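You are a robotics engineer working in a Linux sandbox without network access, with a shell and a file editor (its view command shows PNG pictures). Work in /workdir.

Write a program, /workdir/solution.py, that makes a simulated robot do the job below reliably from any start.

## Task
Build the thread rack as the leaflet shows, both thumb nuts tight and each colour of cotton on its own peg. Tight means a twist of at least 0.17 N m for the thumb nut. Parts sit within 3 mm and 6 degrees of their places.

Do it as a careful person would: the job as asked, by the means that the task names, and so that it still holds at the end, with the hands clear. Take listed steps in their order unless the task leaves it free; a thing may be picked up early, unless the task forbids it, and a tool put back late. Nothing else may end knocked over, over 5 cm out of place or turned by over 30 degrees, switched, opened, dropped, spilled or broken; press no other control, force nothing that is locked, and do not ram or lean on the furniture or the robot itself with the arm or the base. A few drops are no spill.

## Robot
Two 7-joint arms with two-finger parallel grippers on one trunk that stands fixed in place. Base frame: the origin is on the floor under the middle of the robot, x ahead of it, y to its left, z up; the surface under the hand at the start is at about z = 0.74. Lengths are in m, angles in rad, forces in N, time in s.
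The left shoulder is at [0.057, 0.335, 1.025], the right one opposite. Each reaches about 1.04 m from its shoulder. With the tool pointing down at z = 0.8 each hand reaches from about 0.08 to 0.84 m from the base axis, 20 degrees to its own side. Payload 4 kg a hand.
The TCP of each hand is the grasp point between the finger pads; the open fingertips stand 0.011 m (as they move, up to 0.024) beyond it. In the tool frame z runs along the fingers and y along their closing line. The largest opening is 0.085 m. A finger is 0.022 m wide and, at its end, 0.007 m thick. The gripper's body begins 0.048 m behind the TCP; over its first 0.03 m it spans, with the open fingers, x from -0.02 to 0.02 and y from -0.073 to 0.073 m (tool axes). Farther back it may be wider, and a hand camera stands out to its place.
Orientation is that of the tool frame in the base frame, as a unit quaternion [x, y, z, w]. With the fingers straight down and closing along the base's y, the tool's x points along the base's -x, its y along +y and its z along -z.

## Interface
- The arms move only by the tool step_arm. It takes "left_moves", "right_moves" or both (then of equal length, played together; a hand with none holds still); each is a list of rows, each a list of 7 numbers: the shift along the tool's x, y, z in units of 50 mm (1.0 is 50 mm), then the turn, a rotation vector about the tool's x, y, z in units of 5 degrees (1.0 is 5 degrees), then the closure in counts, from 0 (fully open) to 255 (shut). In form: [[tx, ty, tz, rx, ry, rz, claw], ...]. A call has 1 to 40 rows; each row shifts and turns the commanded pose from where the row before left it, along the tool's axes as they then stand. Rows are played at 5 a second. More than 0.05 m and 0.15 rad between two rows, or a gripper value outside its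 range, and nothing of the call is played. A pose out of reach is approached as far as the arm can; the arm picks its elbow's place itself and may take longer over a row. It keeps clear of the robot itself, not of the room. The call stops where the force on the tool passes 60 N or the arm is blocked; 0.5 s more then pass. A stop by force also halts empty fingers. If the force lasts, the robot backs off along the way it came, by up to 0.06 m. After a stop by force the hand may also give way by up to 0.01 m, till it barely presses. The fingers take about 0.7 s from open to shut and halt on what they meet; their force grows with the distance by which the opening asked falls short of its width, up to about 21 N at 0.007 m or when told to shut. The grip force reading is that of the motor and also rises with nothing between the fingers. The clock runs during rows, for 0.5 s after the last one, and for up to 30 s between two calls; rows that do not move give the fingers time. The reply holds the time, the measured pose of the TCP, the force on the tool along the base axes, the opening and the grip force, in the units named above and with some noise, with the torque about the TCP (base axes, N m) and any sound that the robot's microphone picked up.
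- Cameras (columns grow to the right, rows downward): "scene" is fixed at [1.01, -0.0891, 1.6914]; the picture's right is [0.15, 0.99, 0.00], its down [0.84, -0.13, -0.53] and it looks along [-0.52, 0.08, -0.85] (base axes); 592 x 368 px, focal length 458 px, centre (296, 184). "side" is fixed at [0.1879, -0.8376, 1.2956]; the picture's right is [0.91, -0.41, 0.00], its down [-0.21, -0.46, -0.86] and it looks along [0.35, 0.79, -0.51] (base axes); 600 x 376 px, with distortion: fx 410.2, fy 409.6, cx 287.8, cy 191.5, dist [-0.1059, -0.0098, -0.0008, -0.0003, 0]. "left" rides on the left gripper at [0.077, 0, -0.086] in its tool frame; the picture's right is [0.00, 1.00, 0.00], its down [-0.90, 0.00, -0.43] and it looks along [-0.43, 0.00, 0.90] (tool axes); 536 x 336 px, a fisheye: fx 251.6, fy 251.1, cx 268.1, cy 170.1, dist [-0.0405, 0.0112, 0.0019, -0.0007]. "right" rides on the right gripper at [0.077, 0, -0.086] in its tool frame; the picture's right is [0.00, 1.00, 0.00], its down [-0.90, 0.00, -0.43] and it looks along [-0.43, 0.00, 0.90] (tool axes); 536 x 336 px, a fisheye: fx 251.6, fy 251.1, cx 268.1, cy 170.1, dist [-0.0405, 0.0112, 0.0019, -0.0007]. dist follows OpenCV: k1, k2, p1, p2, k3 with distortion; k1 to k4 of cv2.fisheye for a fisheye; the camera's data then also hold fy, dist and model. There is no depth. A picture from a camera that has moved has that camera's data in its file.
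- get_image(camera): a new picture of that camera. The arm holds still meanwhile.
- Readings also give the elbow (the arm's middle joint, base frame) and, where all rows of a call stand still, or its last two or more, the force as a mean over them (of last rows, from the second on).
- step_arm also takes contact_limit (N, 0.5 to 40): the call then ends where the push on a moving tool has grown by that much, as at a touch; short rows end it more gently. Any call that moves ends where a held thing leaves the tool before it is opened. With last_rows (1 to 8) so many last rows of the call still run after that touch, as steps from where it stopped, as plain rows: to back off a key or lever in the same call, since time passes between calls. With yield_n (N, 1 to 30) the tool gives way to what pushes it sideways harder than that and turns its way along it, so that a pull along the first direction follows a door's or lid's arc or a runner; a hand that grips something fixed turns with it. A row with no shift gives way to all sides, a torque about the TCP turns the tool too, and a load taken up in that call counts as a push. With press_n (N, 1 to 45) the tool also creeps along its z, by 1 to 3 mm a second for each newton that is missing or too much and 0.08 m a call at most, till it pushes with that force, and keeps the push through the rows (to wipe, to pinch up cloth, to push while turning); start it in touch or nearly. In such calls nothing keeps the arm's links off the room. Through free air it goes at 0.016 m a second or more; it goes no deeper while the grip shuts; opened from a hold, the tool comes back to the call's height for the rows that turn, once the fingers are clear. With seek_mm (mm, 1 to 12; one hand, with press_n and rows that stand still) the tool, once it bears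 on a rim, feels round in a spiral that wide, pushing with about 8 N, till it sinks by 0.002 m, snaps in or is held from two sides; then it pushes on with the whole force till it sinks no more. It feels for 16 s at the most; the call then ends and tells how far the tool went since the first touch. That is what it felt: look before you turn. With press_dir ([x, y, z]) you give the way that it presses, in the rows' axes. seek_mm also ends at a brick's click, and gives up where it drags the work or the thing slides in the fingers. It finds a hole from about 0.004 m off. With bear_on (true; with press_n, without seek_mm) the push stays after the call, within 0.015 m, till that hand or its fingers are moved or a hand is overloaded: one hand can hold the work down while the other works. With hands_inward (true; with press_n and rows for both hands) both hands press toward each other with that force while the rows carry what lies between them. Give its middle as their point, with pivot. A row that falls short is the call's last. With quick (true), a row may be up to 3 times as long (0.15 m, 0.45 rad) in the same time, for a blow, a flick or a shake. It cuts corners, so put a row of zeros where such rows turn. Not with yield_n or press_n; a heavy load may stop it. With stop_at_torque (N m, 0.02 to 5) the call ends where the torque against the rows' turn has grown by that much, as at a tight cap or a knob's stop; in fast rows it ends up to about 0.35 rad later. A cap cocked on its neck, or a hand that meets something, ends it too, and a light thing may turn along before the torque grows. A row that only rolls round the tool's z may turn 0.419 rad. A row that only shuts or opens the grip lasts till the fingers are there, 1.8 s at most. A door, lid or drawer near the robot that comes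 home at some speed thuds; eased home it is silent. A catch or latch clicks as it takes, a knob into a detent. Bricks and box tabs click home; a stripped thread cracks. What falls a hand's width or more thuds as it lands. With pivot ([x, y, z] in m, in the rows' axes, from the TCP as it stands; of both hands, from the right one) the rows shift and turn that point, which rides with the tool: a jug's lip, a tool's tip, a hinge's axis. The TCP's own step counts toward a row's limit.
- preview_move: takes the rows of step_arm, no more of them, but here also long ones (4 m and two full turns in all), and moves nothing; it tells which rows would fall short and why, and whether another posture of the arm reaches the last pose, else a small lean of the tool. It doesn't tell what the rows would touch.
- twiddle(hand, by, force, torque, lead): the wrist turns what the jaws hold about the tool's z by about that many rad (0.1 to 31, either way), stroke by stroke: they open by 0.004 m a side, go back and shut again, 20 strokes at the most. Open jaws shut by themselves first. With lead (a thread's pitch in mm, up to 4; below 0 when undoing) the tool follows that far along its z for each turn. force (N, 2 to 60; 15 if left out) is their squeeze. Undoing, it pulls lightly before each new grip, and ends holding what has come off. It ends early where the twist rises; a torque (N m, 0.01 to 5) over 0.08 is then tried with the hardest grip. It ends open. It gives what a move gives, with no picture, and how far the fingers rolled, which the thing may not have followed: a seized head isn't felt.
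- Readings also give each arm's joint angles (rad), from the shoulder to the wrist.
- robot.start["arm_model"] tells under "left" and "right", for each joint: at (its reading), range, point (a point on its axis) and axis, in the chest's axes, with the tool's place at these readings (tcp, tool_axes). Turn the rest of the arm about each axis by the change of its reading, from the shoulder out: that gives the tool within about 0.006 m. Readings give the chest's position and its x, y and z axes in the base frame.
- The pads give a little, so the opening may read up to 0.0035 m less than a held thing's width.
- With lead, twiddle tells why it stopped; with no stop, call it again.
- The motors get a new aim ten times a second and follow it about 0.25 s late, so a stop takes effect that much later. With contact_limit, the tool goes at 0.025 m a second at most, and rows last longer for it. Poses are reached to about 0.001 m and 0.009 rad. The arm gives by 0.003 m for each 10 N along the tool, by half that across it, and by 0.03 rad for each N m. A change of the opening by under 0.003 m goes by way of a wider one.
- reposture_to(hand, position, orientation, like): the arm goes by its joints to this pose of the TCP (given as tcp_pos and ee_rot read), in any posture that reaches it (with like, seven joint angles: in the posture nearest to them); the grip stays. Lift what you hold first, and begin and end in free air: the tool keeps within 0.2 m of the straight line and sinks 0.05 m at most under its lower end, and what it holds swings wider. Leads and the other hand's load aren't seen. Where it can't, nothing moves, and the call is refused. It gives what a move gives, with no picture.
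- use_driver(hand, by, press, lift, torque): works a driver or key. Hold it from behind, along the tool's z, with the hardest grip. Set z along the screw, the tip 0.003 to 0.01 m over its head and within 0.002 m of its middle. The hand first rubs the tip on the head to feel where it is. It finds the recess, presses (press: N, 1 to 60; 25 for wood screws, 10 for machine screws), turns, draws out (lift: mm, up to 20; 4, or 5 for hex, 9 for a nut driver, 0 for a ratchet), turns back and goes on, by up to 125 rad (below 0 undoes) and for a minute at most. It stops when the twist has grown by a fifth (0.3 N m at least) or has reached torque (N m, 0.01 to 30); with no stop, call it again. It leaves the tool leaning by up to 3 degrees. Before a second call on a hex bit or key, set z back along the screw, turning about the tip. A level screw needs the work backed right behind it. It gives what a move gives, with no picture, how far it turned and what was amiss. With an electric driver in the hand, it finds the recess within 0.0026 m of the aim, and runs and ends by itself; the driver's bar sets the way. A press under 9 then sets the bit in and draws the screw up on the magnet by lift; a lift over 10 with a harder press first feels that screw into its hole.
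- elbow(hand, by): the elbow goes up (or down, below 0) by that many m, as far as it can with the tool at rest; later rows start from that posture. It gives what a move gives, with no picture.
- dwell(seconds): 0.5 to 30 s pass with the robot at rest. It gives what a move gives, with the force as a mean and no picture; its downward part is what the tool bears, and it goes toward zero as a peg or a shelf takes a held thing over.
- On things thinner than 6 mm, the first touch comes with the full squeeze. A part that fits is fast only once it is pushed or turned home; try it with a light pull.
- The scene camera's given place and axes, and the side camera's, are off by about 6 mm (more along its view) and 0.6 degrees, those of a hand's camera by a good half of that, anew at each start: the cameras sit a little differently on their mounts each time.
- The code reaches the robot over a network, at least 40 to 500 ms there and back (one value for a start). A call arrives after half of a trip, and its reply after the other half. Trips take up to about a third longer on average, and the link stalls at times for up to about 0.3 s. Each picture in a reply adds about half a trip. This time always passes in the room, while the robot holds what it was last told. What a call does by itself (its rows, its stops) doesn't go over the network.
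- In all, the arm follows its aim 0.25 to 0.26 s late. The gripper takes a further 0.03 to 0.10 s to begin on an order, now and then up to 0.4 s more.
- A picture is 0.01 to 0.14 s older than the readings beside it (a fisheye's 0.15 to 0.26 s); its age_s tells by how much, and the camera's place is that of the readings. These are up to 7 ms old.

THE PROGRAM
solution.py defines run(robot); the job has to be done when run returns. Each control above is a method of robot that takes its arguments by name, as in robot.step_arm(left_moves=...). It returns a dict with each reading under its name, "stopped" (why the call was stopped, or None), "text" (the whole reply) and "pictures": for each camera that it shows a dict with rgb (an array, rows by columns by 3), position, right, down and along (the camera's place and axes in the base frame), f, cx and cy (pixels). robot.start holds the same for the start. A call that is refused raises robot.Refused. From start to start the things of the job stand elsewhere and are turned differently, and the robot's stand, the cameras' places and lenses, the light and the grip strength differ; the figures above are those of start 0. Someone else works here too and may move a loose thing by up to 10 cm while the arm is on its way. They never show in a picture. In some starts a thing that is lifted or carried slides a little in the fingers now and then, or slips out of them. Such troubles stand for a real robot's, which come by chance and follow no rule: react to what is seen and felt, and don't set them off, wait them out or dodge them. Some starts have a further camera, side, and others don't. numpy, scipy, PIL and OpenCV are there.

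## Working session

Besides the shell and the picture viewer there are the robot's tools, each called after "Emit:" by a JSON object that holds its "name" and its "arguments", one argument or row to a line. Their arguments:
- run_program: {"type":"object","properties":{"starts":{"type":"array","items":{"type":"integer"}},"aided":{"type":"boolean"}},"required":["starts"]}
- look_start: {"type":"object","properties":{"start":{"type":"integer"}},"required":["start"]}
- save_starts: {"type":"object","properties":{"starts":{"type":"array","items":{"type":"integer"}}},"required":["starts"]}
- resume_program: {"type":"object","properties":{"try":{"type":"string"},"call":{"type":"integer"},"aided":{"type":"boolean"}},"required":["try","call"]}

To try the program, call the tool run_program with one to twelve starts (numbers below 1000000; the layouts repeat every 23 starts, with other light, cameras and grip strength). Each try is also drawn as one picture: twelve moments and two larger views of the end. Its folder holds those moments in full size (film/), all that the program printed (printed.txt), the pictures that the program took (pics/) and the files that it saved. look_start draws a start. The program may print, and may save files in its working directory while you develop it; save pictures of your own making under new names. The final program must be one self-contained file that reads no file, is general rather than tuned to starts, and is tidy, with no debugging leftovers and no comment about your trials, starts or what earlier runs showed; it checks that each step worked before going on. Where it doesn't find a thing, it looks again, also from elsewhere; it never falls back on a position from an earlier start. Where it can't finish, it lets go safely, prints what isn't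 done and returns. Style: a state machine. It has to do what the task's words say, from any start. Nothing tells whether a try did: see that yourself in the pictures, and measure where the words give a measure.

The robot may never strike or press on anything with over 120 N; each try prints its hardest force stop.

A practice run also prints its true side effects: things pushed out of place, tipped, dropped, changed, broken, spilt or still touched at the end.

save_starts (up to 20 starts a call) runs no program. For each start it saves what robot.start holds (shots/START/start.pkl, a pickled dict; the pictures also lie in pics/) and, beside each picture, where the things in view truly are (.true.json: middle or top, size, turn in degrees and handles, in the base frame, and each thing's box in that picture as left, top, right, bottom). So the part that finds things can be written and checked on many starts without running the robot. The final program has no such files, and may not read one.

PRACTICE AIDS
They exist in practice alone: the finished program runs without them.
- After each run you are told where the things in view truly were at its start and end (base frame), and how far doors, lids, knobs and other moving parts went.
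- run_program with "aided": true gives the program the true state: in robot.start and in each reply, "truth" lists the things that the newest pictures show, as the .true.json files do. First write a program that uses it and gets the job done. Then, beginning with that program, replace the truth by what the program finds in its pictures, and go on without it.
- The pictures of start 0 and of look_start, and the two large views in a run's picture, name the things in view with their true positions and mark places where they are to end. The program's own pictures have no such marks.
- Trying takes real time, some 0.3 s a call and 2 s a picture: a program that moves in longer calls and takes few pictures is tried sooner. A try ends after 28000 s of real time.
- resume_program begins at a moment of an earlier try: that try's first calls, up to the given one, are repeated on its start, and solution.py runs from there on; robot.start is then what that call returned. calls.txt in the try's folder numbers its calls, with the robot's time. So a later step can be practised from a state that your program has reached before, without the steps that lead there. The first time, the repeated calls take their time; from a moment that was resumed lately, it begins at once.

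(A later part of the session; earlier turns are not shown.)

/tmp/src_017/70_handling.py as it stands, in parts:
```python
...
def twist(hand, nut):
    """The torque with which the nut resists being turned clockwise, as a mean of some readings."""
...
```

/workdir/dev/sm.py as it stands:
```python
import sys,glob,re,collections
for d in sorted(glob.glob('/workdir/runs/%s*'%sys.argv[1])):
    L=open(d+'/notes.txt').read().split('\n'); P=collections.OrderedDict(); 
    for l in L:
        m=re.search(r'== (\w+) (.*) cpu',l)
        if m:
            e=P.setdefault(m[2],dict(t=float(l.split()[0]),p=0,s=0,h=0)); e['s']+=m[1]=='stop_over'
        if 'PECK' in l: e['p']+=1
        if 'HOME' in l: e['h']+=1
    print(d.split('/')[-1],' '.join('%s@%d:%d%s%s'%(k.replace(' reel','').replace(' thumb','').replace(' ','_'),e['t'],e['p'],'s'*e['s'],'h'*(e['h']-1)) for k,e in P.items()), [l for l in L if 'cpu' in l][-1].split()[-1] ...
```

Emit:
{"name": "run_program", "arguments": {
  "starts": [2,4,5,9,11,13,14,15,16,20,22,10],
  "aided": true
}}

```text
start 2: the program ran to its end; ended at 1495 s after 700 calls; force stops 0; side effects: none; picture: runs/018_start2/film.png
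truly, at the start (base frame, m): rack base middle [0.667, 0.07, 0.753], turned -46.0 degrees; red cotton reel middle [0.587, -0.091, 0.76], turned 55.0 degrees; orange cotton reel middle [0.247, 0.241, 0.76], turned 54.0 degrees; yellow cotton reel middle [0.31, 0.314, 0.76], turned -40.0 degrees; pink cotton reel middle [0.475, 0.052, 0.76], turned 150.0 degrees; green cotton reel middle [0.445, 0.134, 0.776], turned -72.0 degrees; teal cotton reel middle [0.379, 0.204, 0.776], turned 147.0 degrees; blue cotton reel middle [0.271, 0.164, 0.753], turned -56.0 degrees; purple cotton reel middle [0.566, 0.382, 0.76], turned -57.0 degrees; white cotton reel middle [0.452, -0.013, 0.76], turned -96.0 degrees; grey cotton reel middle [0.52, 0.431, 0.76], turned -158.0 degrees; brown cotton reel middle [0.482, 0.161, 0.776], turned 147.0 degrees; black cotton reel middle [0.523, -0.037, 0.76], turned -85.0 degrees; dark tie bar middle [0.491, 0.286, 0.761], turned -45.0 degrees; stepped side middle [0.918, -0.117, 0.836], turned -131.0 degrees; stepped side middle [0.956, -0.074, 0.836], turned -131.0 degrees
truly, at the end (base frame, m): rack base middle [0.668, 0.07, 0.753], turned -46.0 degrees; red cotton reel middle [0.587, -0.091, 0.76], turned 55.0 degrees; orange cotton reel middle [0.247, 0.241, 0.76], turned 54.0 degrees; yellow cotton reel middle [0.31, 0.314, 0.76], turned -40.0 degrees; pink cotton reel middle [0.475, 0.052, 0.76], turned 150.0 degrees; green cotton reel middle [0.445, 0.134, 0.776], turned -72.0 degrees; teal cotton reel middle [0.379, 0.204, 0.776], turned 147.0 degrees; blue cotton reel middle [0.271, 0.164, 0.753], turned -56.0 degrees; purple cotton reel middle [0.566, 0.382, 0.76], turned -57.0 degrees; white cotton reel middle [0.452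, -0.013, 0.76], turned -96.0 degrees; grey cotton reel middle [0.52, 0.431, 0.76], turned -158.0 degrees; brown cotton reel middle [0.482, 0.161, 0.776], turned 147.0 degrees; black cotton reel middle [0.523, -0.037, 0.76], turned -85.0 degrees; dark tie bar middle [0.723, 0.124, 0.917], turned -46.0 degrees; stepped side middle [0.598, 0.142, 0.842], turned -46.0 degrees; stepped side middle [0.738, -0.002, 0.842], turned -46.0 degrees
right thumb nut: the thumb nut has slid in the fingers
right thumb nut: the thumb nut is out of place
left thumb nut: no left thumb nut is in sight
left thumb nut: no left thumb nut is in sight
left thumb nut: no left thumb nut is in sight
left thumb nut: no left thumb nut is in sight
Not done: left thumb nut

start 4: the program ran to its end; ended at 522 s after 336 calls; force stops 0; side effects: none; picture: runs/018_start4/film.png
truly, at the start (base frame, m): rack base middle [0.701, -0.048, 0.753], turned -48.0 degrees; red cotton reel middle [0.648, 0.281, 0.76], turned -158.0 degrees; orange cotton reel middle [0.554, 0.245, 0.776], turned 119.0 degrees; yellow cotton reel middle [0.552, -0.119, 0.76], turned 56.0 degrees; pink cotton reel middle [0.728, 0.127, 0.76], turned -21.0 degrees; green cotton reel middle [0.612, -0.162, 0.76], turned 151.0 degrees; teal cotton reel middle [0.306, 0.073, 0.76], turned -106.0 degrees; blue cotton reel middle [0.441, 0.071, 0.776], turned 78.0 degrees; purple cotton reel middle [0.374, 0.231, 0.76], turned 73.0 degrees; white cotton reel middle [0.433, 0.003, 0.776], turned -90.0 degrees; grey cotton reel middle [0.383, 0.12, 0.776], turned 14.0 degrees; brown cotton reel middle [0.576, 0.329, 0.76], turned 160.0 degrees; black cotton reel middle [0.502, -0.085, 0.76], turned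 0.0 degrees; dark tie bar middle [0.527, 0.18, 0.761], turned -45.0 degrees; stepped side middle [0.948, -0.203, 0.836], turned -132.0 degrees; stepped side middle [0.986, -0.16, 0.836], turned -132.0 degrees
truly, at the end (base frame, m): rack base middle [0.701, -0.048, 0.753], turned -48.0 degrees; red cotton reel middle [0.648, 0.281, 0.76], turned -158.0 degrees; orange cotton reel middle [0.554, 0.245, 0.776], turned 119.0 degrees; yellow cotton reel middle [0.552, -0.119, 0.76], turned 56.0 degrees; pink cotton reel middle [0.728, 0.127, 0.76], turned -21.0 degrees; green cotton reel middle [0.612, -0.162, 0.76], turned 151.0 degrees; teal cotton reel middle [0.306, 0.073, 0.76], turned -106.0 degrees; blue cotton reel middle [0.441, 0.071, 0.776], turned 79.0 degrees; purple cotton reel middle [0.374, 0.231, 0.76], turned 73.0 degrees; white cotton reel middle [0.433, 0.003, 0.776], turned -90.0 degrees; grey cotton reel middle [0.383, 0.12, 0.776], turned 14.0 degrees; brown cotton reel middle [0.576, 0.329, 0.76], turned 160.0 degrees; black cotton reel middle [0.502, -0.085, 0.76], turned 0.0 degrees; dark tie bar middle [0.76, 0.003, 0.917], turned -48.0 degrees; stepped side middle [0.635, 0.027, 0.842], turned -48.0 degrees; stepped side middle [0.768, -0.123, 0.842], turned -48.0 degrees
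bottom rail: the side is out of place
left thumb nut: there is no free way for the left hand
left thumb nut: there is no free way for the left hand
left thumb nut: there is no free way for the left hand
left thumb nut: there is no free way for the left hand
Not done: left thumb nut, right thumb nut

start 5: the program ran to its end; ended at 1328 s after 605 calls; force stops 0; side effects: none; picture: runs/018_start5/film.png
truly, at the start (base frame, m): rack base middle [0.691, 0.089, 0.753], turned -44.0 degrees; red cotton reel middle [0.45, 0.245, 0.776], turned -132.0 degrees; orange cotton reel middle [0.433, 0.322, 0.776], turned -117.0 degrees; yellow cotton reel middle [0.532, 0.392, 0.776], turned 44.0 degrees; pink cotton reel middle [0.35, 0.23, 0.776], turned -27.0 degrees; green cotton reel middle [0.681, 0.266, 0.753], turned -125.0 degrees; teal cotton reel middle [0.593, 0.409, 0.76], turned 12.0 degrees; blue cotton reel middle [0.599, 0.349, 0.776], turned 48.0 degrees; purple cotton reel middle [0.295, 0.291, 0.76], turned 80.0 degrees; white cotton reel middle [0.559, 0.29, 0.776], turned 53.0 degrees; grey cotton reel middle [0.379, 0.146, 0.76], turned -122.0 degrees; brown cotton reel middle [0.598, 0.246, 0.776], turned -114.0 degrees; black cotton reel middle [0.563, 0.189, 0.776], turned -74.0 degrees; dark tie bar middle [0.4, 0.404, 0.745], turned 45.0 degrees; stepped side middle [0.937, -0.045, 0.836], turned -126.0 degrees; stepped side middle [0.97, 0.001, 0.836], turned -126.0 degrees
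truly, at the end (base frame, m): rack base middle [0.692, 0.089, 0.753], turned -44.0 degrees; red cotton reel middle [0.45, 0.245, 0.776], turned -132.0 degrees; orange cotton reel middle [0.433, 0.322, 0.776], turned -117.0 degrees; yellow cotton reel middle [0.532, 0.392, 0.776], turned 44.0 degrees; pink cotton reel middle [0.35, 0.23, 0.776], turned -27.0 degrees; green cotton reel middle [0.681, 0.266, 0.753], turned -125.0 degrees; teal cotton reel middle [0.593, 0.409, 0.76], turned 12.0 degrees; blue cotton reel middle [0.599, 0.349, 0.776], turned 48.0 degrees; purple cotton reel middle [0.295, 0.291, 0.76], turned 80.0 degrees; white cotton reel middle [0.559, 0.29, 0.776], turned 53.0 degrees; grey cotton reel middle [0.379, 0.146, 0.76], turned -122.0 degrees; brown cotton reel middle [0.598, 0.246, 0.776], turned -114.0 degrees; black cotton reel middle [0.563, 0.189, 0.776], turned -74.0 degrees; dark tie bar middle [0.746, 0.145, 0.917], turned 136.0 degrees; stepped side middle [0.62, 0.159, 0.842], turned -44.0 degrees; stepped side middle [0.764, 0.019, 0.842], turned -44.0 degrees
tie bar: the tie bar could not be grasped
tie bar: the tie bar could not be grasped
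tie bar: the tie bar could not be grasped
right thumb nut: the right thumb nut does not go down
The rack is built and both thumb nuts are tight.

start 9: the program ran to its end; ended at 584 s after 339 calls; force stops 0; side effects: none; picture: runs/018_start9/film.png
truly, at the start (base frame, m): rack base middle [0.659, 0.061, 0.753], turned -48.0 degrees; red cotton reel middle [0.751, 0.164, 0.76], turned 23.0 degrees; orange cotton reel middle [0.503, 0.211, 0.776], turned 131.0 degrees; yellow cotton reel middle [0.534, 0.431, 0.753], turned -37.0 degrees; pink cotton reel middle [0.421, 0.239, 0.776], turned 121.0 degrees; green cotton reel middle [0.441, 0.137, 0.776], turned -180.0 degrees; teal cotton reel middle [0.603, 0.329, 0.76], turned -9.0 degrees; blue cotton reel middle [0.317, 0.146, 0.76], turned -106.0 degrees; purple cotton reel middle [0.373, 0.208, 0.776], turned 158.0 degrees; white cotton reel middle [0.248, 0.193, 0.76], turned -122.0 degrees; grey cotton reel middle [0.47, 0.489, 0.753], turned -37.0 degrees; brown cotton reel middle [0.46, -0.012, 0.76], turned 108.0 degrees; black cotton reel middle [0.685, 0.233, 0.76], turned 162.0 degrees; dark tie bar middle [0.491, 0.286, 0.761], turned -45.0 degrees; stepped side middle [0.934, -0.134, 0.836], turned -145.0 degrees; stepped side middle [0.981, -0.101, 0.836], turned -145.0 degrees
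truly, at the end (base frame, m): rack base middle [0.659, 0.061, 0.753], turned -48.0 degrees; red cotton reel middle [0.751, 0.164, 0.76], turned 23.0 degrees; orange cotton reel middle [0.503, 0.211, 0.776], turned 131.0 degrees; yellow cotton reel middle [0.534, 0.431, 0.753], turned -37.0 degrees; pink cotton reel middle [0.421, 0.239, 0.776], turned 121.0 degrees; green cotton reel middle [0.381, 0.169, 0.776], turned -170.0 degrees; teal cotton reel middle [0.603, 0.329, 0.76], turned -9.0 degrees; blue cotton reel middle [0.317, 0.146, 0.76], turned -106.0 degrees; purple cotton reel middle [0.373, 0.208, 0.776], turned 158.0 degrees; white cotton reel middle [0.248, 0.193, 0.76], turned -122.0 degrees; grey cotton reel middle [0.47, 0.489, 0.753], turned -37.0 degrees; brown cotton reel middle [0.46, -0.012, 0.76], turned 108.0 degrees; black cotton reel middle [0.685, 0.233, 0.76], turned 162.0 degrees; dark tie bar middle [0.491, 0.286, 0.761], turned -45.0 degrees; stepped side middle [0.591, 0.135, 0.842], turned -48.0 degrees; stepped side middle [1.016, -0.087, 0.834], turned -147.0 degrees
right side: the side is not where it was
right side: no right side is in sight
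right side: the side is not where it was
right side: no right side is in sight
Not done: right side, bottom rail, middle rail, top rail, tie bar, left thumb nut, right thumb nut

start 11: the program ran to its end; ended at 483 s after 282 calls; force stops 0; side effects: none; picture: runs/018_start11/film.png
truly, at the start (base frame, m): rack base middle [0.605, -0.052, 0.753], turned 49.0 degrees; red cotton reel middle [0.738, 0.138, 0.76], turned -23.0 degrees; orange cotton reel middle [0.518, 0.083, 0.776], turned -2.0 degrees; yellow cotton reel middle [0.697, 0.102, 0.76], turned -149.0 degrees; pink cotton reel middle [0.432, -0.03, 0.76], turned 38.0 degrees; green cotton reel middle [0.39, 0.179, 0.776], turned 64.0 degrees; teal cotton reel middle [0.605, 0.163, 0.776], turned -121.0 degrees; blue cotton reel middle [0.259, 0.188, 0.76], turned -26.0 degrees; purple cotton reel middle [0.34, 0.21, 0.776], turned 53.0 degrees; white cotton reel middle [0.602, 0.281, 0.76], turned 149.0 degrees; grey cotton reel middle [0.541, 0.367, 0.76], turned -155.0 degrees; brown cotton reel middle [0.499, 0.14, 0.776], turned -95.0 degrees; black cotton reel middle [0.453, 0.099, 0.776], turned -146.0 degrees; dark tie bar middle [0.491, 0.216, 0.761], turned -45.0 degrees; stepped side middle [0.911, -0.178, 0.836], turned -144.0 degrees; stepped side middle [0.957, -0.145, 0.836], turned -144.0 degrees
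truly, at the end (base frame, m): rack base middle [0.605, -0.052, 0.753], turned 49.0 degrees; red cotton reel middle [0.738, 0.138, 0.76], turned -23.0 degrees; orange cotton reel middle [0.518, 0.083, 0.776], turned -2.0 degrees; yellow cotton reel middle [0.697, 0.102, 0.76], turned -149.0 degrees; pink cotton reel middle [0.432, -0.03, 0.76], turned 38.0 degrees; green cotton reel middle [0.39, 0.179, 0.776], turned 64.0 degrees; teal cotton reel middle [0.605, 0.163, 0.776], turned -121.0 degrees; blue cotton reel middle [0.259, 0.188, 0.76], turned -26.0 degrees; purple cotton reel middle [0.34, 0.21, 0.776], turned 53.0 degrees; white cotton reel middle [0.602, 0.281, 0.76], turned 149.0 degrees; grey cotton reel middle [0.541, 0.367, 0.76], turned -155.0 degrees; brown cotton reel middle [0.499, 0.14, 0.776], turned -95.0 degrees; black cotton reel middle [0.453, 0.099, 0.776], turned -146.0 degrees; dark tie bar middle [0.491, 0.216, 0.761], turned -45.0 degrees; stepped side middle [0.54, -0.128, 0.842], turned 49.0 degrees; stepped side middle [0.671, 0.023, 0.842], turned 49.0 degrees
base: the base and the kit's boards were not all found
top rail: the right hand did not reach its goal
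top rail: the right hand did not reach its goal
top rail: the right hand did not reach its goal
top rail: the right hand did not reach its goal
Not done: top rail, tie bar, left thumb nut, right thumb nut

start 13: the program ran to its end; ended at 818 s after 492 calls; force stops 0; side effects: none; picture: runs/018_start13/film.png
truly, at the start (base frame, m): rack base middle [0.658, -0.01, 0.753], turned -39.0 degrees; red cotton reel middle [0.231, 0.155, 0.76], turned 165.0 degrees; orange cotton reel middle [0.338, 0.034, 0.76], turned -55.0 degrees; yellow cotton reel middle [0.46, -0.049, 0.76], turned 49.0 degrees; pink cotton reel middle [0.739, 0.136, 0.76], turned 68.0 degrees; green cotton reel middle [0.553, 0.344, 0.753], turned -45.0 degrees; teal cotton reel middle [0.299, 0.071, 0.76], turned -94.0 degrees; blue cotton reel middle [0.325, 0.249, 0.76], turned -140.0 degrees; purple cotton reel middle [0.542, -0.174, 0.76], turned 61.0 degrees; white cotton reel middle [0.496, -0.091, 0.76], turned 155.0 degrees; grey cotton reel middle [0.653, 0.221, 0.76], turned -115.0 degrees; brown cotton reel middle [0.322, 0.13, 0.776], turned 149.0 degrees; black cotton reel middle [0.369, 0.107, 0.776], turned -135.0 degrees; dark tie bar middle [0.491, 0.216, 0.761], turned -45.0 degrees; stepped side middle [0.91, -0.181, 0.836], turned -138.0 degrees; stepped side middle [0.953, -0.143, 0.836], turned -138.0 degrees
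truly, at the end (base frame, m): rack base middle [0.658, -0.01, 0.753], turned -39.0 degrees; red cotton reel middle [0.231, 0.155, 0.76], turned 165.0 degrees; orange cotton reel middle [0.338, 0.034, 0.76], turned -55.0 degrees; yellow cotton reel middle [0.46, -0.049, 0.76], turned 49.0 degrees; pink cotton reel middle [0.739, 0.136, 0.76], turned 68.0 degrees; green cotton reel middle [0.553, 0.344, 0.753], turned -45.0 degrees; teal cotton reel middle [0.299, 0.071, 0.76], turned -94.0 degrees; blue cotton reel middle [0.325, 0.249, 0.76], turned -140.0 degrees; purple cotton reel middle [0.542, -0.174, 0.76], turned 61.0 degrees; white cotton reel middle [0.496, -0.091, 0.76], turned 155.0 degrees; grey cotton reel middle [0.653, 0.221, 0.76], turned -115.0 degrees; brown cotton reel middle [0.322, 0.13, 0.776], turned 149.0 degrees; black cotton reel middle [0.369, 0.107, 0.776], turned -135.0 degrees; dark tie bar middle [0.707, 0.049, 0.917], turned -39.0 degrees; stepped side middle [0.58, 0.053, 0.842], turned -39.0 degrees; stepped side middle [0.735, -0.074, 0.842], turned -39.0 degrees
right thumb nut: the thumb nut does not sit in its place
right thumb nut: no way was found to carry the right thumb nut
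right thumb nut: no way was found to carry the right thumb nut
right thumb nut: no way was found to carry the right thumb nut
Not done: right thumb nut

start 14: the program ran to its end; ended at 586 s after 332 calls; force stops 0; side effects: tr tie is still touched; picture: runs/018_start14/film.png
truly, at the start (base frame, m): rack base middle [0.653, 0.133, 0.753], turned -43.0 degrees; red cotton reel middle [0.738, 0.24, 0.76], turned 116.0 degrees; orange cotton reel middle [0.314, 0.195, 0.76], turned 21.0 degrees; yellow cotton reel middle [0.568, 0.448, 0.76], turned 92.0 degrees; pink cotton reel middle [0.689, 0.316, 0.76], turned -162.0 degrees; green cotton reel middle [0.648, 0.356, 0.76], turned -40.0 degrees; teal cotton reel middle [0.513, 0.501, 0.76], turned 10.0 degrees; blue cotton reel middle [0.421, 0.268, 0.776], turned -81.0 degrees; purple cotton reel middle [0.586, -0.015, 0.76], turned -28.0 degrees; white cotton reel middle [0.321, 0.392, 0.76], turned 30.0 degrees; grey cotton reel middle [0.466, 0.317, 0.776], turned -25.0 degrees; brown cotton reel middle [0.276, 0.349, 0.76], turned -12.0 degrees; black cotton reel middle [0.462, 0.479, 0.776], turned 177.0 degrees; dark tie bar middle [0.491, 0.357, 0.761], turned -45.0 degrees; stepped side middle [0.94, -0.032, 0.836], turned -132.0 degrees; stepped side middle [0.978, 0.01, 0.836], turned -132.0 degrees
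truly, at the end (base frame, m): rack base middle [0.653, 0.134, 0.753], turned -43.0 degrees; red cotton reel middle [0.738, 0.24, 0.76], turned 116.0 degrees; orange cotton reel middle [0.314, 0.195, 0.76], turned 21.0 degrees; yellow cotton reel middle [0.568, 0.448, 0.76], turned 92.0 degrees; pink cotton reel middle [0.689, 0.316, 0.76], turned -162.0 degrees; green cotton reel middle [0.648, 0.356, 0.76], turned -40.0 degrees; teal cotton reel middle [0.513, 0.501, 0.76], turned 10.0 degrees; blue cotton reel middle [0.421, 0.268, 0.776], turned -81.0 degrees; purple cotton reel middle [0.586, -0.015, 0.76], turned -28.0 degrees; white cotton reel middle [0.321, 0.392, 0.76], turned 30.0 degrees; grey cotton reel middle [0.466, 0.317, 0.776], turned -25.0 degrees; brown cotton reel middle [0.276, 0.349, 0.76], turned -12.0 degrees; black cotton reel middle [0.462, 0.479, 0.776], turned 177.0 degrees; dark tie bar middle [0.147, 0.706, 1.131], turned 77.0 degrees; stepped side middle [0.58, 0.202, 0.842], turned -43.0 degrees; stepped side middle [0.726, 0.065, 0.842], turned -43.0 degrees
tie bar: the tie bar did not find its place
tie bar: there is nowhere to set the tie bar down
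tie bar: there is nowhere to set the tie bar down
tie bar: there is nowhere to set the tie bar down
Not done: tie bar, left thumb nut, right thumb nut

start 15: the program ran to its end; ended at 1600 s after 796 calls; force stops 0; side effects: none; picture: runs/018_start15/film.png
truly, at the start (base frame, m): rack base middle [0.654, 0.05, 0.753], turned -46.0 degrees; red cotton reel middle [0.762, 0.149, 0.76], turned 120.0 degrees; orange cotton reel middle [0.269, 0.27, 0.76], turned -160.0 degrees; yellow cotton reel middle [0.278, 0.163, 0.76], turned -68.0 degrees; pink cotton reel middle [0.373, 0.38, 0.76], turned 98.0 degrees; green cotton reel middle [0.46, 0.016, 0.76], turned 20.0 degrees; teal cotton reel middle [0.303, 0.301, 0.76], turned 118.0 degrees; blue cotton reel middle [0.352, 0.215, 0.776], turned -106.0 degrees; purple cotton reel middle [0.495, 0.175, 0.776], turned -144.0 degrees; white cotton reel middle [0.549, 0.422, 0.76], turned 16.0 degrees; grey cotton reel middle [0.368, 0.089, 0.76], turned -58.0 degrees; brown cotton reel middle [0.421, 0.044, 0.76], turned -110.0 degrees; black cotton reel middle [0.472, 0.392, 0.776], turned -45.0 degrees; dark tie bar middle [0.491, 0.286, 0.761], turned -45.0 degrees; stepped side middle [0.91, -0.124, 0.836], turned -137.0 degrees; stepped side middle [0.952, -0.086, 0.836], turned -137.0 degrees
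truly, at the end (base frame, m): rack base middle [0.654, 0.049, 0.753], turned -46.0 degrees; red cotton reel middle [0.762, 0.149, 0.76], turned 120.0 degrees; orange cotton reel middle [0.269, 0.27, 0.76], turned -160.0 degrees; yellow cotton reel middle [0.278, 0.163, 0.76], turned -68.0 degrees; pink cotton reel middle [0.373, 0.38, 0.76], turned 98.0 degrees; green cotton reel middle [0.46, 0.016, 0.76], turned 20.0 degrees; teal cotton reel middle [0.303, 0.301, 0.76], turned 118.0 degrees; blue cotton reel middle [0.352, 0.215, 0.776], turned -106.0 degrees; purple cotton reel middle [0.495, 0.175, 0.776], turned -144.0 degrees; white cotton reel middle [0.549, 0.422, 0.76], turned 16.0 degrees; grey cotton reel middle [0.368, 0.089, 0.76], turned -58.0 degrees; brown cotton reel middle [0.421, 0.044, 0.76], turned -110.0 degrees; black cotton reel middle [0.472, 0.392, 0.776], turned -45.0 degrees; dark tie bar middle [0.71, 0.103, 0.917], turned -46.0 degrees; stepped side middle [0.584, 0.121, 0.842], turned -46.0 degrees; stepped side middle [0.723, -0.022, 0.842], turned -46.0 degrees
right thumb nut: the right thumb nut does not go down
right thumb nut: the thumb nut is out of place
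left thumb nut: no left thumb nut is in sight
left thumb nut: no left thumb nut is in sight
left thumb nut: no left thumb nut is in sight
left thumb nut: no way was found to carry the left thumb nut
Not done: left thumb nut

start 16: the program ran to its end; ended at 603 s after 356 calls; force stops 0; side effects: none; picture: runs/018_start16/film.png
truly, at the start (base frame, m): rack base middle [0.708, 0.117, 0.753], turned -41.0 degrees; red cotton reel middle [0.368, 0.355, 0.76], turned 80.0 degrees; orange cotton reel middle [0.444, 0.093, 0.76], turned 154.0 degrees; yellow cotton reel middle [0.545, 0.03, 0.76], turned -52.0 degrees; pink cotton reel middle [0.529, 0.291, 0.776], turned 121.0 degrees; green cotton reel middle [0.524, 0.177, 0.776], turned -166.0 degrees; teal cotton reel middle [0.398, 0.204, 0.776], turned 138.0 degrees; blue cotton reel middle [0.339, 0.188, 0.76], turned -60.0 degrees; purple cotton reel middle [0.559, -0.023, 0.76], turned 149.0 degrees; white cotton reel middle [0.412, 0.411, 0.76], turned -179.0 degrees; grey cotton reel middle [0.298, 0.298, 0.76], turned -19.0 degrees; brown cotton reel middle [0.499, 0.058, 0.76], turned -141.0 degrees; black cotton reel middle [0.402, 0.291, 0.776], turned 32.0 degrees; dark tie bar middle [0.57, 0.447, 0.758], turned 9.0 degrees; stepped side middle [0.973, -0.081, 0.836], turned -141.0 degrees; stepped side middle [1.018, -0.045, 0.836], turned -141.0 degrees
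truly, at the end (base frame, m): rack base middle [0.708, 0.117, 0.753], turned -41.0 degrees; red cotton reel middle [0.368, 0.355, 0.76], turned 80.0 degrees; orange cotton reel middle [0.444, 0.093, 0.76], turned 154.0 degrees; yellow cotton reel middle [0.545, 0.03, 0.76], turned -52.0 degrees; pink cotton reel middle [0.529, 0.291, 0.776], turned 121.0 degrees; green cotton reel middle [0.524, 0.177, 0.776], turned -166.0 degrees; teal cotton reel middle [0.398, 0.204, 0.776], turned 138.0 degrees; blue cotton reel middle [0.339, 0.188, 0.76], turned -60.0 degrees; purple cotton reel middle [0.559, -0.023, 0.76], turned 149.0 degrees; white cotton reel middle [0.412, 0.411, 0.76], turned -179.0 degrees; grey cotton reel middle [0.298, 0.298, 0.76], turned -19.0 degrees; brown cotton reel middle [0.499, 0.058, 0.76], turned -141.0 degrees; black cotton reel middle [0.402, 0.291, 0.776], turned 32.0 degrees; dark tie bar middle [0.57, 0.447, 0.758], turned 9.0 degrees; stepped side middle [0.633, 0.182, 0.842], turned -41.0 degrees; stepped side middle [1.022, -0.012, 0.834], turned -138.0 degrees
right side: the side could not be grasped
right side: no right side is in sight
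right side: the side is not where it was
right side: no right side is in sight
Not done: right side, bottom rail, middle rail, top rail, tie bar, left thumb nut, right thumb nut

start 20: the program ran to its end; ended at 1855 s after 847 calls; force stops 0; side effects: none; picture: runs/018_start20/film.png
truly, at the start (base frame, m): rack base middle [0.664, 0.13, 0.753], turned -44.0 degrees; red cotton reel middle [0.587, 0.33, 0.776], turned -67.0 degrees; orange cotton reel middle [0.354, 0.419, 0.76], turned 148.0 degrees; yellow cotton reel middle [0.238, 0.298, 0.76], turned -14.0 degrees; pink cotton reel middle [0.785, 0.202, 0.76], turned 0.0 degrees; green cotton reel middle [0.501, 0.432, 0.776], turned -33.0 degrees; teal cotton reel middle [0.606, 0.425, 0.753], turned 139.0 degrees; blue cotton reel middle [0.573, 0.46, 0.76], turned -145.0 degrees; purple cotton reel middle [0.706, 0.305, 0.76], turned 176.0 degrees; white cotton reel middle [0.476, 0.193, 0.776], turned 143.0 degrees; grey cotton reel middle [0.274, 0.253, 0.76], turned 88.0 degrees; brown cotton reel middle [0.526, 0.013, 0.76], turned -126.0 degrees; black cotton reel middle [0.442, 0.146, 0.776], turned 113.0 degrees; dark tie bar middle [0.491, 0.357, 0.761], turned -45.0 degrees; stepped side middle [0.931, -0.067, 0.836], turned -139.0 degrees; stepped side middle [0.974, -0.029, 0.836], turned -139.0 degrees
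truly, at the end (base frame, m): rack base middle [0.665, 0.124, 0.753], turned -48.0 degrees; red cotton reel middle [0.587, 0.33, 0.776], turned -67.0 degrees; orange cotton reel middle [0.354, 0.419, 0.76], turned 148.0 degrees; yellow cotton reel middle [0.238, 0.298, 0.76], turned -14.0 degrees; pink cotton reel middle [0.785, 0.202, 0.76], turned 0.0 degrees; green cotton reel middle [0.501, 0.432, 0.776], turned -33.0 degrees; teal cotton reel middle [0.606, 0.425, 0.753], turned 139.0 degrees; blue cotton reel middle [0.573, 0.46, 0.76], turned -145.0 degrees; purple cotton reel middle [0.706, 0.305, 0.76], turned 176.0 degrees; white cotton reel middle [0.476, 0.193, 0.776], turned 143.0 degrees; grey cotton reel middle [0.274, 0.253, 0.76], turned 88.0 degrees; brown cotton reel middle [0.526, 0.013, 0.76], turned -126.0 degrees; black cotton reel middle [0.442, 0.146, 0.776], turned 113.0 degrees; dark tie bar middle [0.722, 0.176, 0.917], turned -48.0 degrees; stepped side middle [0.598, 0.198, 0.842], turned -48.0 degrees; stepped side middle [0.732, 0.049, 0.842], turned -48.0 degrees
right thumb nut: the right thumb nut does not go down
right thumb nut: the right thumb nut does not go down
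right thumb nut: the right thumb nut does not go down
right thumb nut: the right thumb nut does not go down
Not done: right thumb nut

start 22: the program ran to its end; ended at 417 s after 275 calls; force stops 0; side effects: none; picture: runs/018_start22/film.png
truly, at the start (base frame, m): rack base middle [0.689, 0.025, 0.753], turned -45.0 degrees; red cotton reel middle [0.559, -0.11, 0.76], turned -168.0 degrees; orange cotton reel middle [0.535, -0.017, 0.76], turned 178.0 degrees; yellow cotton reel middle [0.596, -0.073, 0.76], turned 37.0 degrees; pink cotton reel middle [0.666, 0.351, 0.76], turned 45.0 degrees; green cotton reel middle [0.599, 0.343, 0.76], turned -40.0 degrees; teal cotton reel middle [0.416, 0.346, 0.76], turned -88.0 degrees; blue cotton reel middle [0.309, 0.235, 0.76], turned 65.0 degrees; purple cotton reel middle [0.593, 0.123, 0.766], turned 51.0 degrees; white cotton reel middle [0.635, 0.301, 0.76], turned -6.0 degrees; grey cotton reel middle [0.432, 0.063, 0.776], turned 14.0 degrees; brown cotton reel middle [0.277, 0.199, 0.76], turned -51.0 degrees; black cotton reel middle [0.361, 0.083, 0.76], turned 150.0 degrees; dark tie bar middle [0.527, 0.251, 0.761], turned -45.0 degrees; stepped side middle [0.937, -0.143, 0.836], turned -130.0 degrees; stepped side middle [0.974, -0.099, 0.836], turned -130.0 degrees
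truly, at the end (base frame, m): rack base middle [0.689, 0.025, 0.753], turned -45.0 degrees; red cotton reel middle [0.559, -0.11, 0.76], turned -168.0 degrees; orange cotton reel middle [0.535, -0.017, 0.76], turned 178.0 degrees; yellow cotton reel middle [0.596, -0.073, 0.76], turned 37.0 degrees; pink cotton reel middle [0.666, 0.351, 0.76], turned 45.0 degrees; green cotton reel middle [0.599, 0.343, 0.76], turned -40.0 degrees; teal cotton reel middle [0.416, 0.346, 0.76], turned -88.0 degrees; blue cotton reel middle [0.309, 0.235, 0.76], turned 65.0 degrees; purple cotton reel middle [0.593, 0.123, 0.766], turned 50.0 degrees; white cotton reel middle [0.635, 0.301, 0.76], turned -6.0 degrees; grey cotton reel middle [0.432, 0.063, 0.776], turned 14.0 degrees; brown cotton reel middle [0.277, 0.199, 0.76], turned -51.0 degrees; black cotton reel middle [0.361, 0.083, 0.76], turned 150.0 degrees; dark tie bar middle [0.527, 0.251, 0.761], turned -45.0 degrees; stepped side middle [0.618, 0.095, 0.842], turned -45.0 degrees; stepped side middle [0.94, -0.22, 0.772], turned -129.0 degrees
right side: the right hand did not reach its goal
right side: the side is not where it was
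right side: no way was found to carry the right side
right side: no way was found to carry the right side
Not done: right side, bottom rail, middle rail, top rail, tie bar, left thumb nut, right thumb nut

start 10: the program ran to its end; ended at 512 s after 268 calls; force stops 0; side effects: none; picture: runs/018_start10/film.png
truly, at the start (base frame, m): rack base middle [0.515, -0.359, 0.753], turned -86.0 degrees; red cotton reel middle [0.688, -0.036, 0.76], turned -103.0 degrees; orange cotton reel middle [0.674, -0.104, 0.76], turned -10.0 degrees; yellow cotton reel middle [0.352, -0.255, 0.76], turned 48.0 degrees; pink cotton reel middle [0.355, -0.403, 0.76], turned 83.0 degrees; green cotton reel middle [0.626, -0.174, 0.776], turned -85.0 degrees; teal cotton reel middle [0.451, -0.001, 0.776], turned 14.0 degrees; blue cotton reel middle [0.366, -0.026, 0.776], turned 122.0 degrees; purple cotton reel middle [0.417, -0.074, 0.776], turned -170.0 degrees; white cotton reel middle [0.475, 0.049, 0.76], turned 63.0 degrees; grey cotton reel middle [0.315, -0.009, 0.76], turned 121.0 degrees; brown cotton reel middle [0.31, -0.105, 0.76], turned -99.0 degrees; black cotton reel middle [0.419, 0.054, 0.76], turned -59.0 degrees; dark tie bar middle [0.55, -0.095, 0.761], turned -90.0 degrees; stepped side middle [0.556, -0.647, 0.836], turned 173.0 degrees; stepped side middle [0.613, -0.654, 0.836], turned 173.0 degrees
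truly, at the end (base frame, m): rack base middle [0.515, -0.359, 0.753], turned -86.0 degrees; red cotton reel middle [0.688, -0.036, 0.76], turned -103.0 degrees; orange cotton reel middle [0.674, -0.104, 0.76], turned -10.0 degrees; yellow cotton reel middle [0.352, -0.255, 0.76], turned 48.0 degrees; pink cotton reel middle [0.355, -0.403, 0.76], turned 83.0 degrees; green cotton reel middle [0.626, -0.174, 0.776], turned -85.0 degrees; teal cotton reel middle [0.451, -0.001, 0.776], turned 14.0 degrees; blue cotton reel middle [0.366, -0.026, 0.776], turned 122.0 degrees; purple cotton reel middle [0.417, -0.074, 0.776], turned -170.0 degrees; white cotton reel middle [0.475, 0.049, 0.76], turned 63.0 degrees; grey cotton reel middle [0.315, -0.009, 0.76], turned 121.0 degrees; brown cotton reel middle [0.31, -0.105, 0.76], turned -99.0 degrees; black cotton reel middle [0.419, 0.054, 0.76], turned -59.0 degrees; dark tie bar middle [0.594, -0.354, 0.917], turned 94.0 degrees; stepped side middle [0.522, -0.459, 0.842], turned -86.0 degrees; stepped side middle [0.508, -0.259, 0.842], turned -86.0 degrees
left thumb nut: there is no free way for the right hand
left thumb nut: there is no free way for the right hand
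left thumb nut: there is no free way for the right hand
left thumb nut: there is no free way for the right hand
Not done: left thumb nut, right thumb nut
```

```bash
cd /workdir; grep -h "real" runs/018_*/notes.txt; python3 dev/sm.py 018
```

```text
 511.5 c268 p113 real 801.91 began 00:10:15
 483.4 c282 p106 real 776.26 began 00:10:17
 817.9 c492 p205 real 1303.31 began 00:09:49
 585.7 c332 p133 real 960.60 began 00:10:43
1599.6 c796 p310 real 2298.63 began 00:10:44
 603.4 c356 p148 real 983.05 began 00:10:16
1494.6 c700 p273 real 2129.00 began 00:09:48
1854.6 c847 p191 real 2644.16 began 00:10:15
 417.1 c275 p117 real 735.91 began 00:10:44
 522.0 c336 p128 real 866.62 began 00:09:49
1328.4 c605 p187 real 2074.73 began 00:09:49
 584.1 c339 p158 real 1005.40 began 00:10:45
018_start10 base@0:0 left_side@198:2 right_side@260:2 bottom_rail@299:2 middle_rail@356:2 top_rail@391:2hhh tie_bar@440:2 left_nut@503:0 41cpu
018_start11 base@0:0 left_side@201:2s right_side@289:2s bottom_rail@369:2 middle_rail@426:2 top_rail@457:0 45cpu
018_start13 base@0:0 left_side@159:3 right_side@213:2s bottom_rail@276:2 middle_rail@321:2 top_rail@349:2 tie_bar@382:2 left_nut@435:2 right_nut@598:1 87cpu
018_start14 base@0:0 left_side@194:2 right_side@249:2 bottom_rail@289:2 middle_rail@350:2hhh top_rail@402:2 tie_bar@439:24 44cpu
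018_start15 base@0:0 left_side@200:2 right_side@252:2 bottom_rail@294:2 middle_rail@358:2 top_rail@393:2 tie_bar@429:9h left_nut@525:1 right_nut@671:3 79cpu
018_start16 base@0:0 left_side@176:2 right_side@230:0 105cpu
018_start2 base@0:0 left_side@207:2 right_side@260:2 bottom_rail@304:2 middle_rail@372:2 top_rail@409:2 tie_bar@449:2 left_nut@515:1 right_nut@698:1 76cpu
018_start20 base@0:0 left_side@165:2 right_side@209:2 bottom_rail@240:2 middle_rail@292:2 top_rail@331:2 tie_bar@360:2 left_nut@405:1 right_nut@559:2 49cpu
018_start22 base@0:0 left_side@166:2 right_side@216:0 60cpu
018_start4 base@0:0 left_side@172:5h right_side@214:2s bottom_rail@277:2 middle_rail@388:2 top_rail@417:2 tie_bar@448:2 left_nut@504:0 46cpu
018_start5 base@0:0 left_side@185:2 right_side@235:2 bottom_rail@269:2 middle_rail@318:2 top_rail@350:2 tie_bar@383:2 left_nut@505:1 right_nut@675:1s 56cpu
018_start9 base@0:0 left_side@175:4 right_side@238:0 116cpu
```

```bash
cd /workdir && ls && wc -l src/*
```

```text
build.py
dev
mont.py
pics
runs
shots
solution.py
src
start0
truth.py
up.py
v
   121 src/00_head.py
     7 src/01_dbg.py
   139 src/10_solids.py
   165 src/20_parts.py
   202 src/30_vision.py
    99 src/32_search.py
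    69 src/33_colours.py
   136 src/34_finding.py
   197 src/40_arm.py
   233 src/50_motion.py
   233 src/60_grasps.py
    73 src/65_steps.py
   353 src/70_handling.py
   311 src/80_job.py
  2338 total
```

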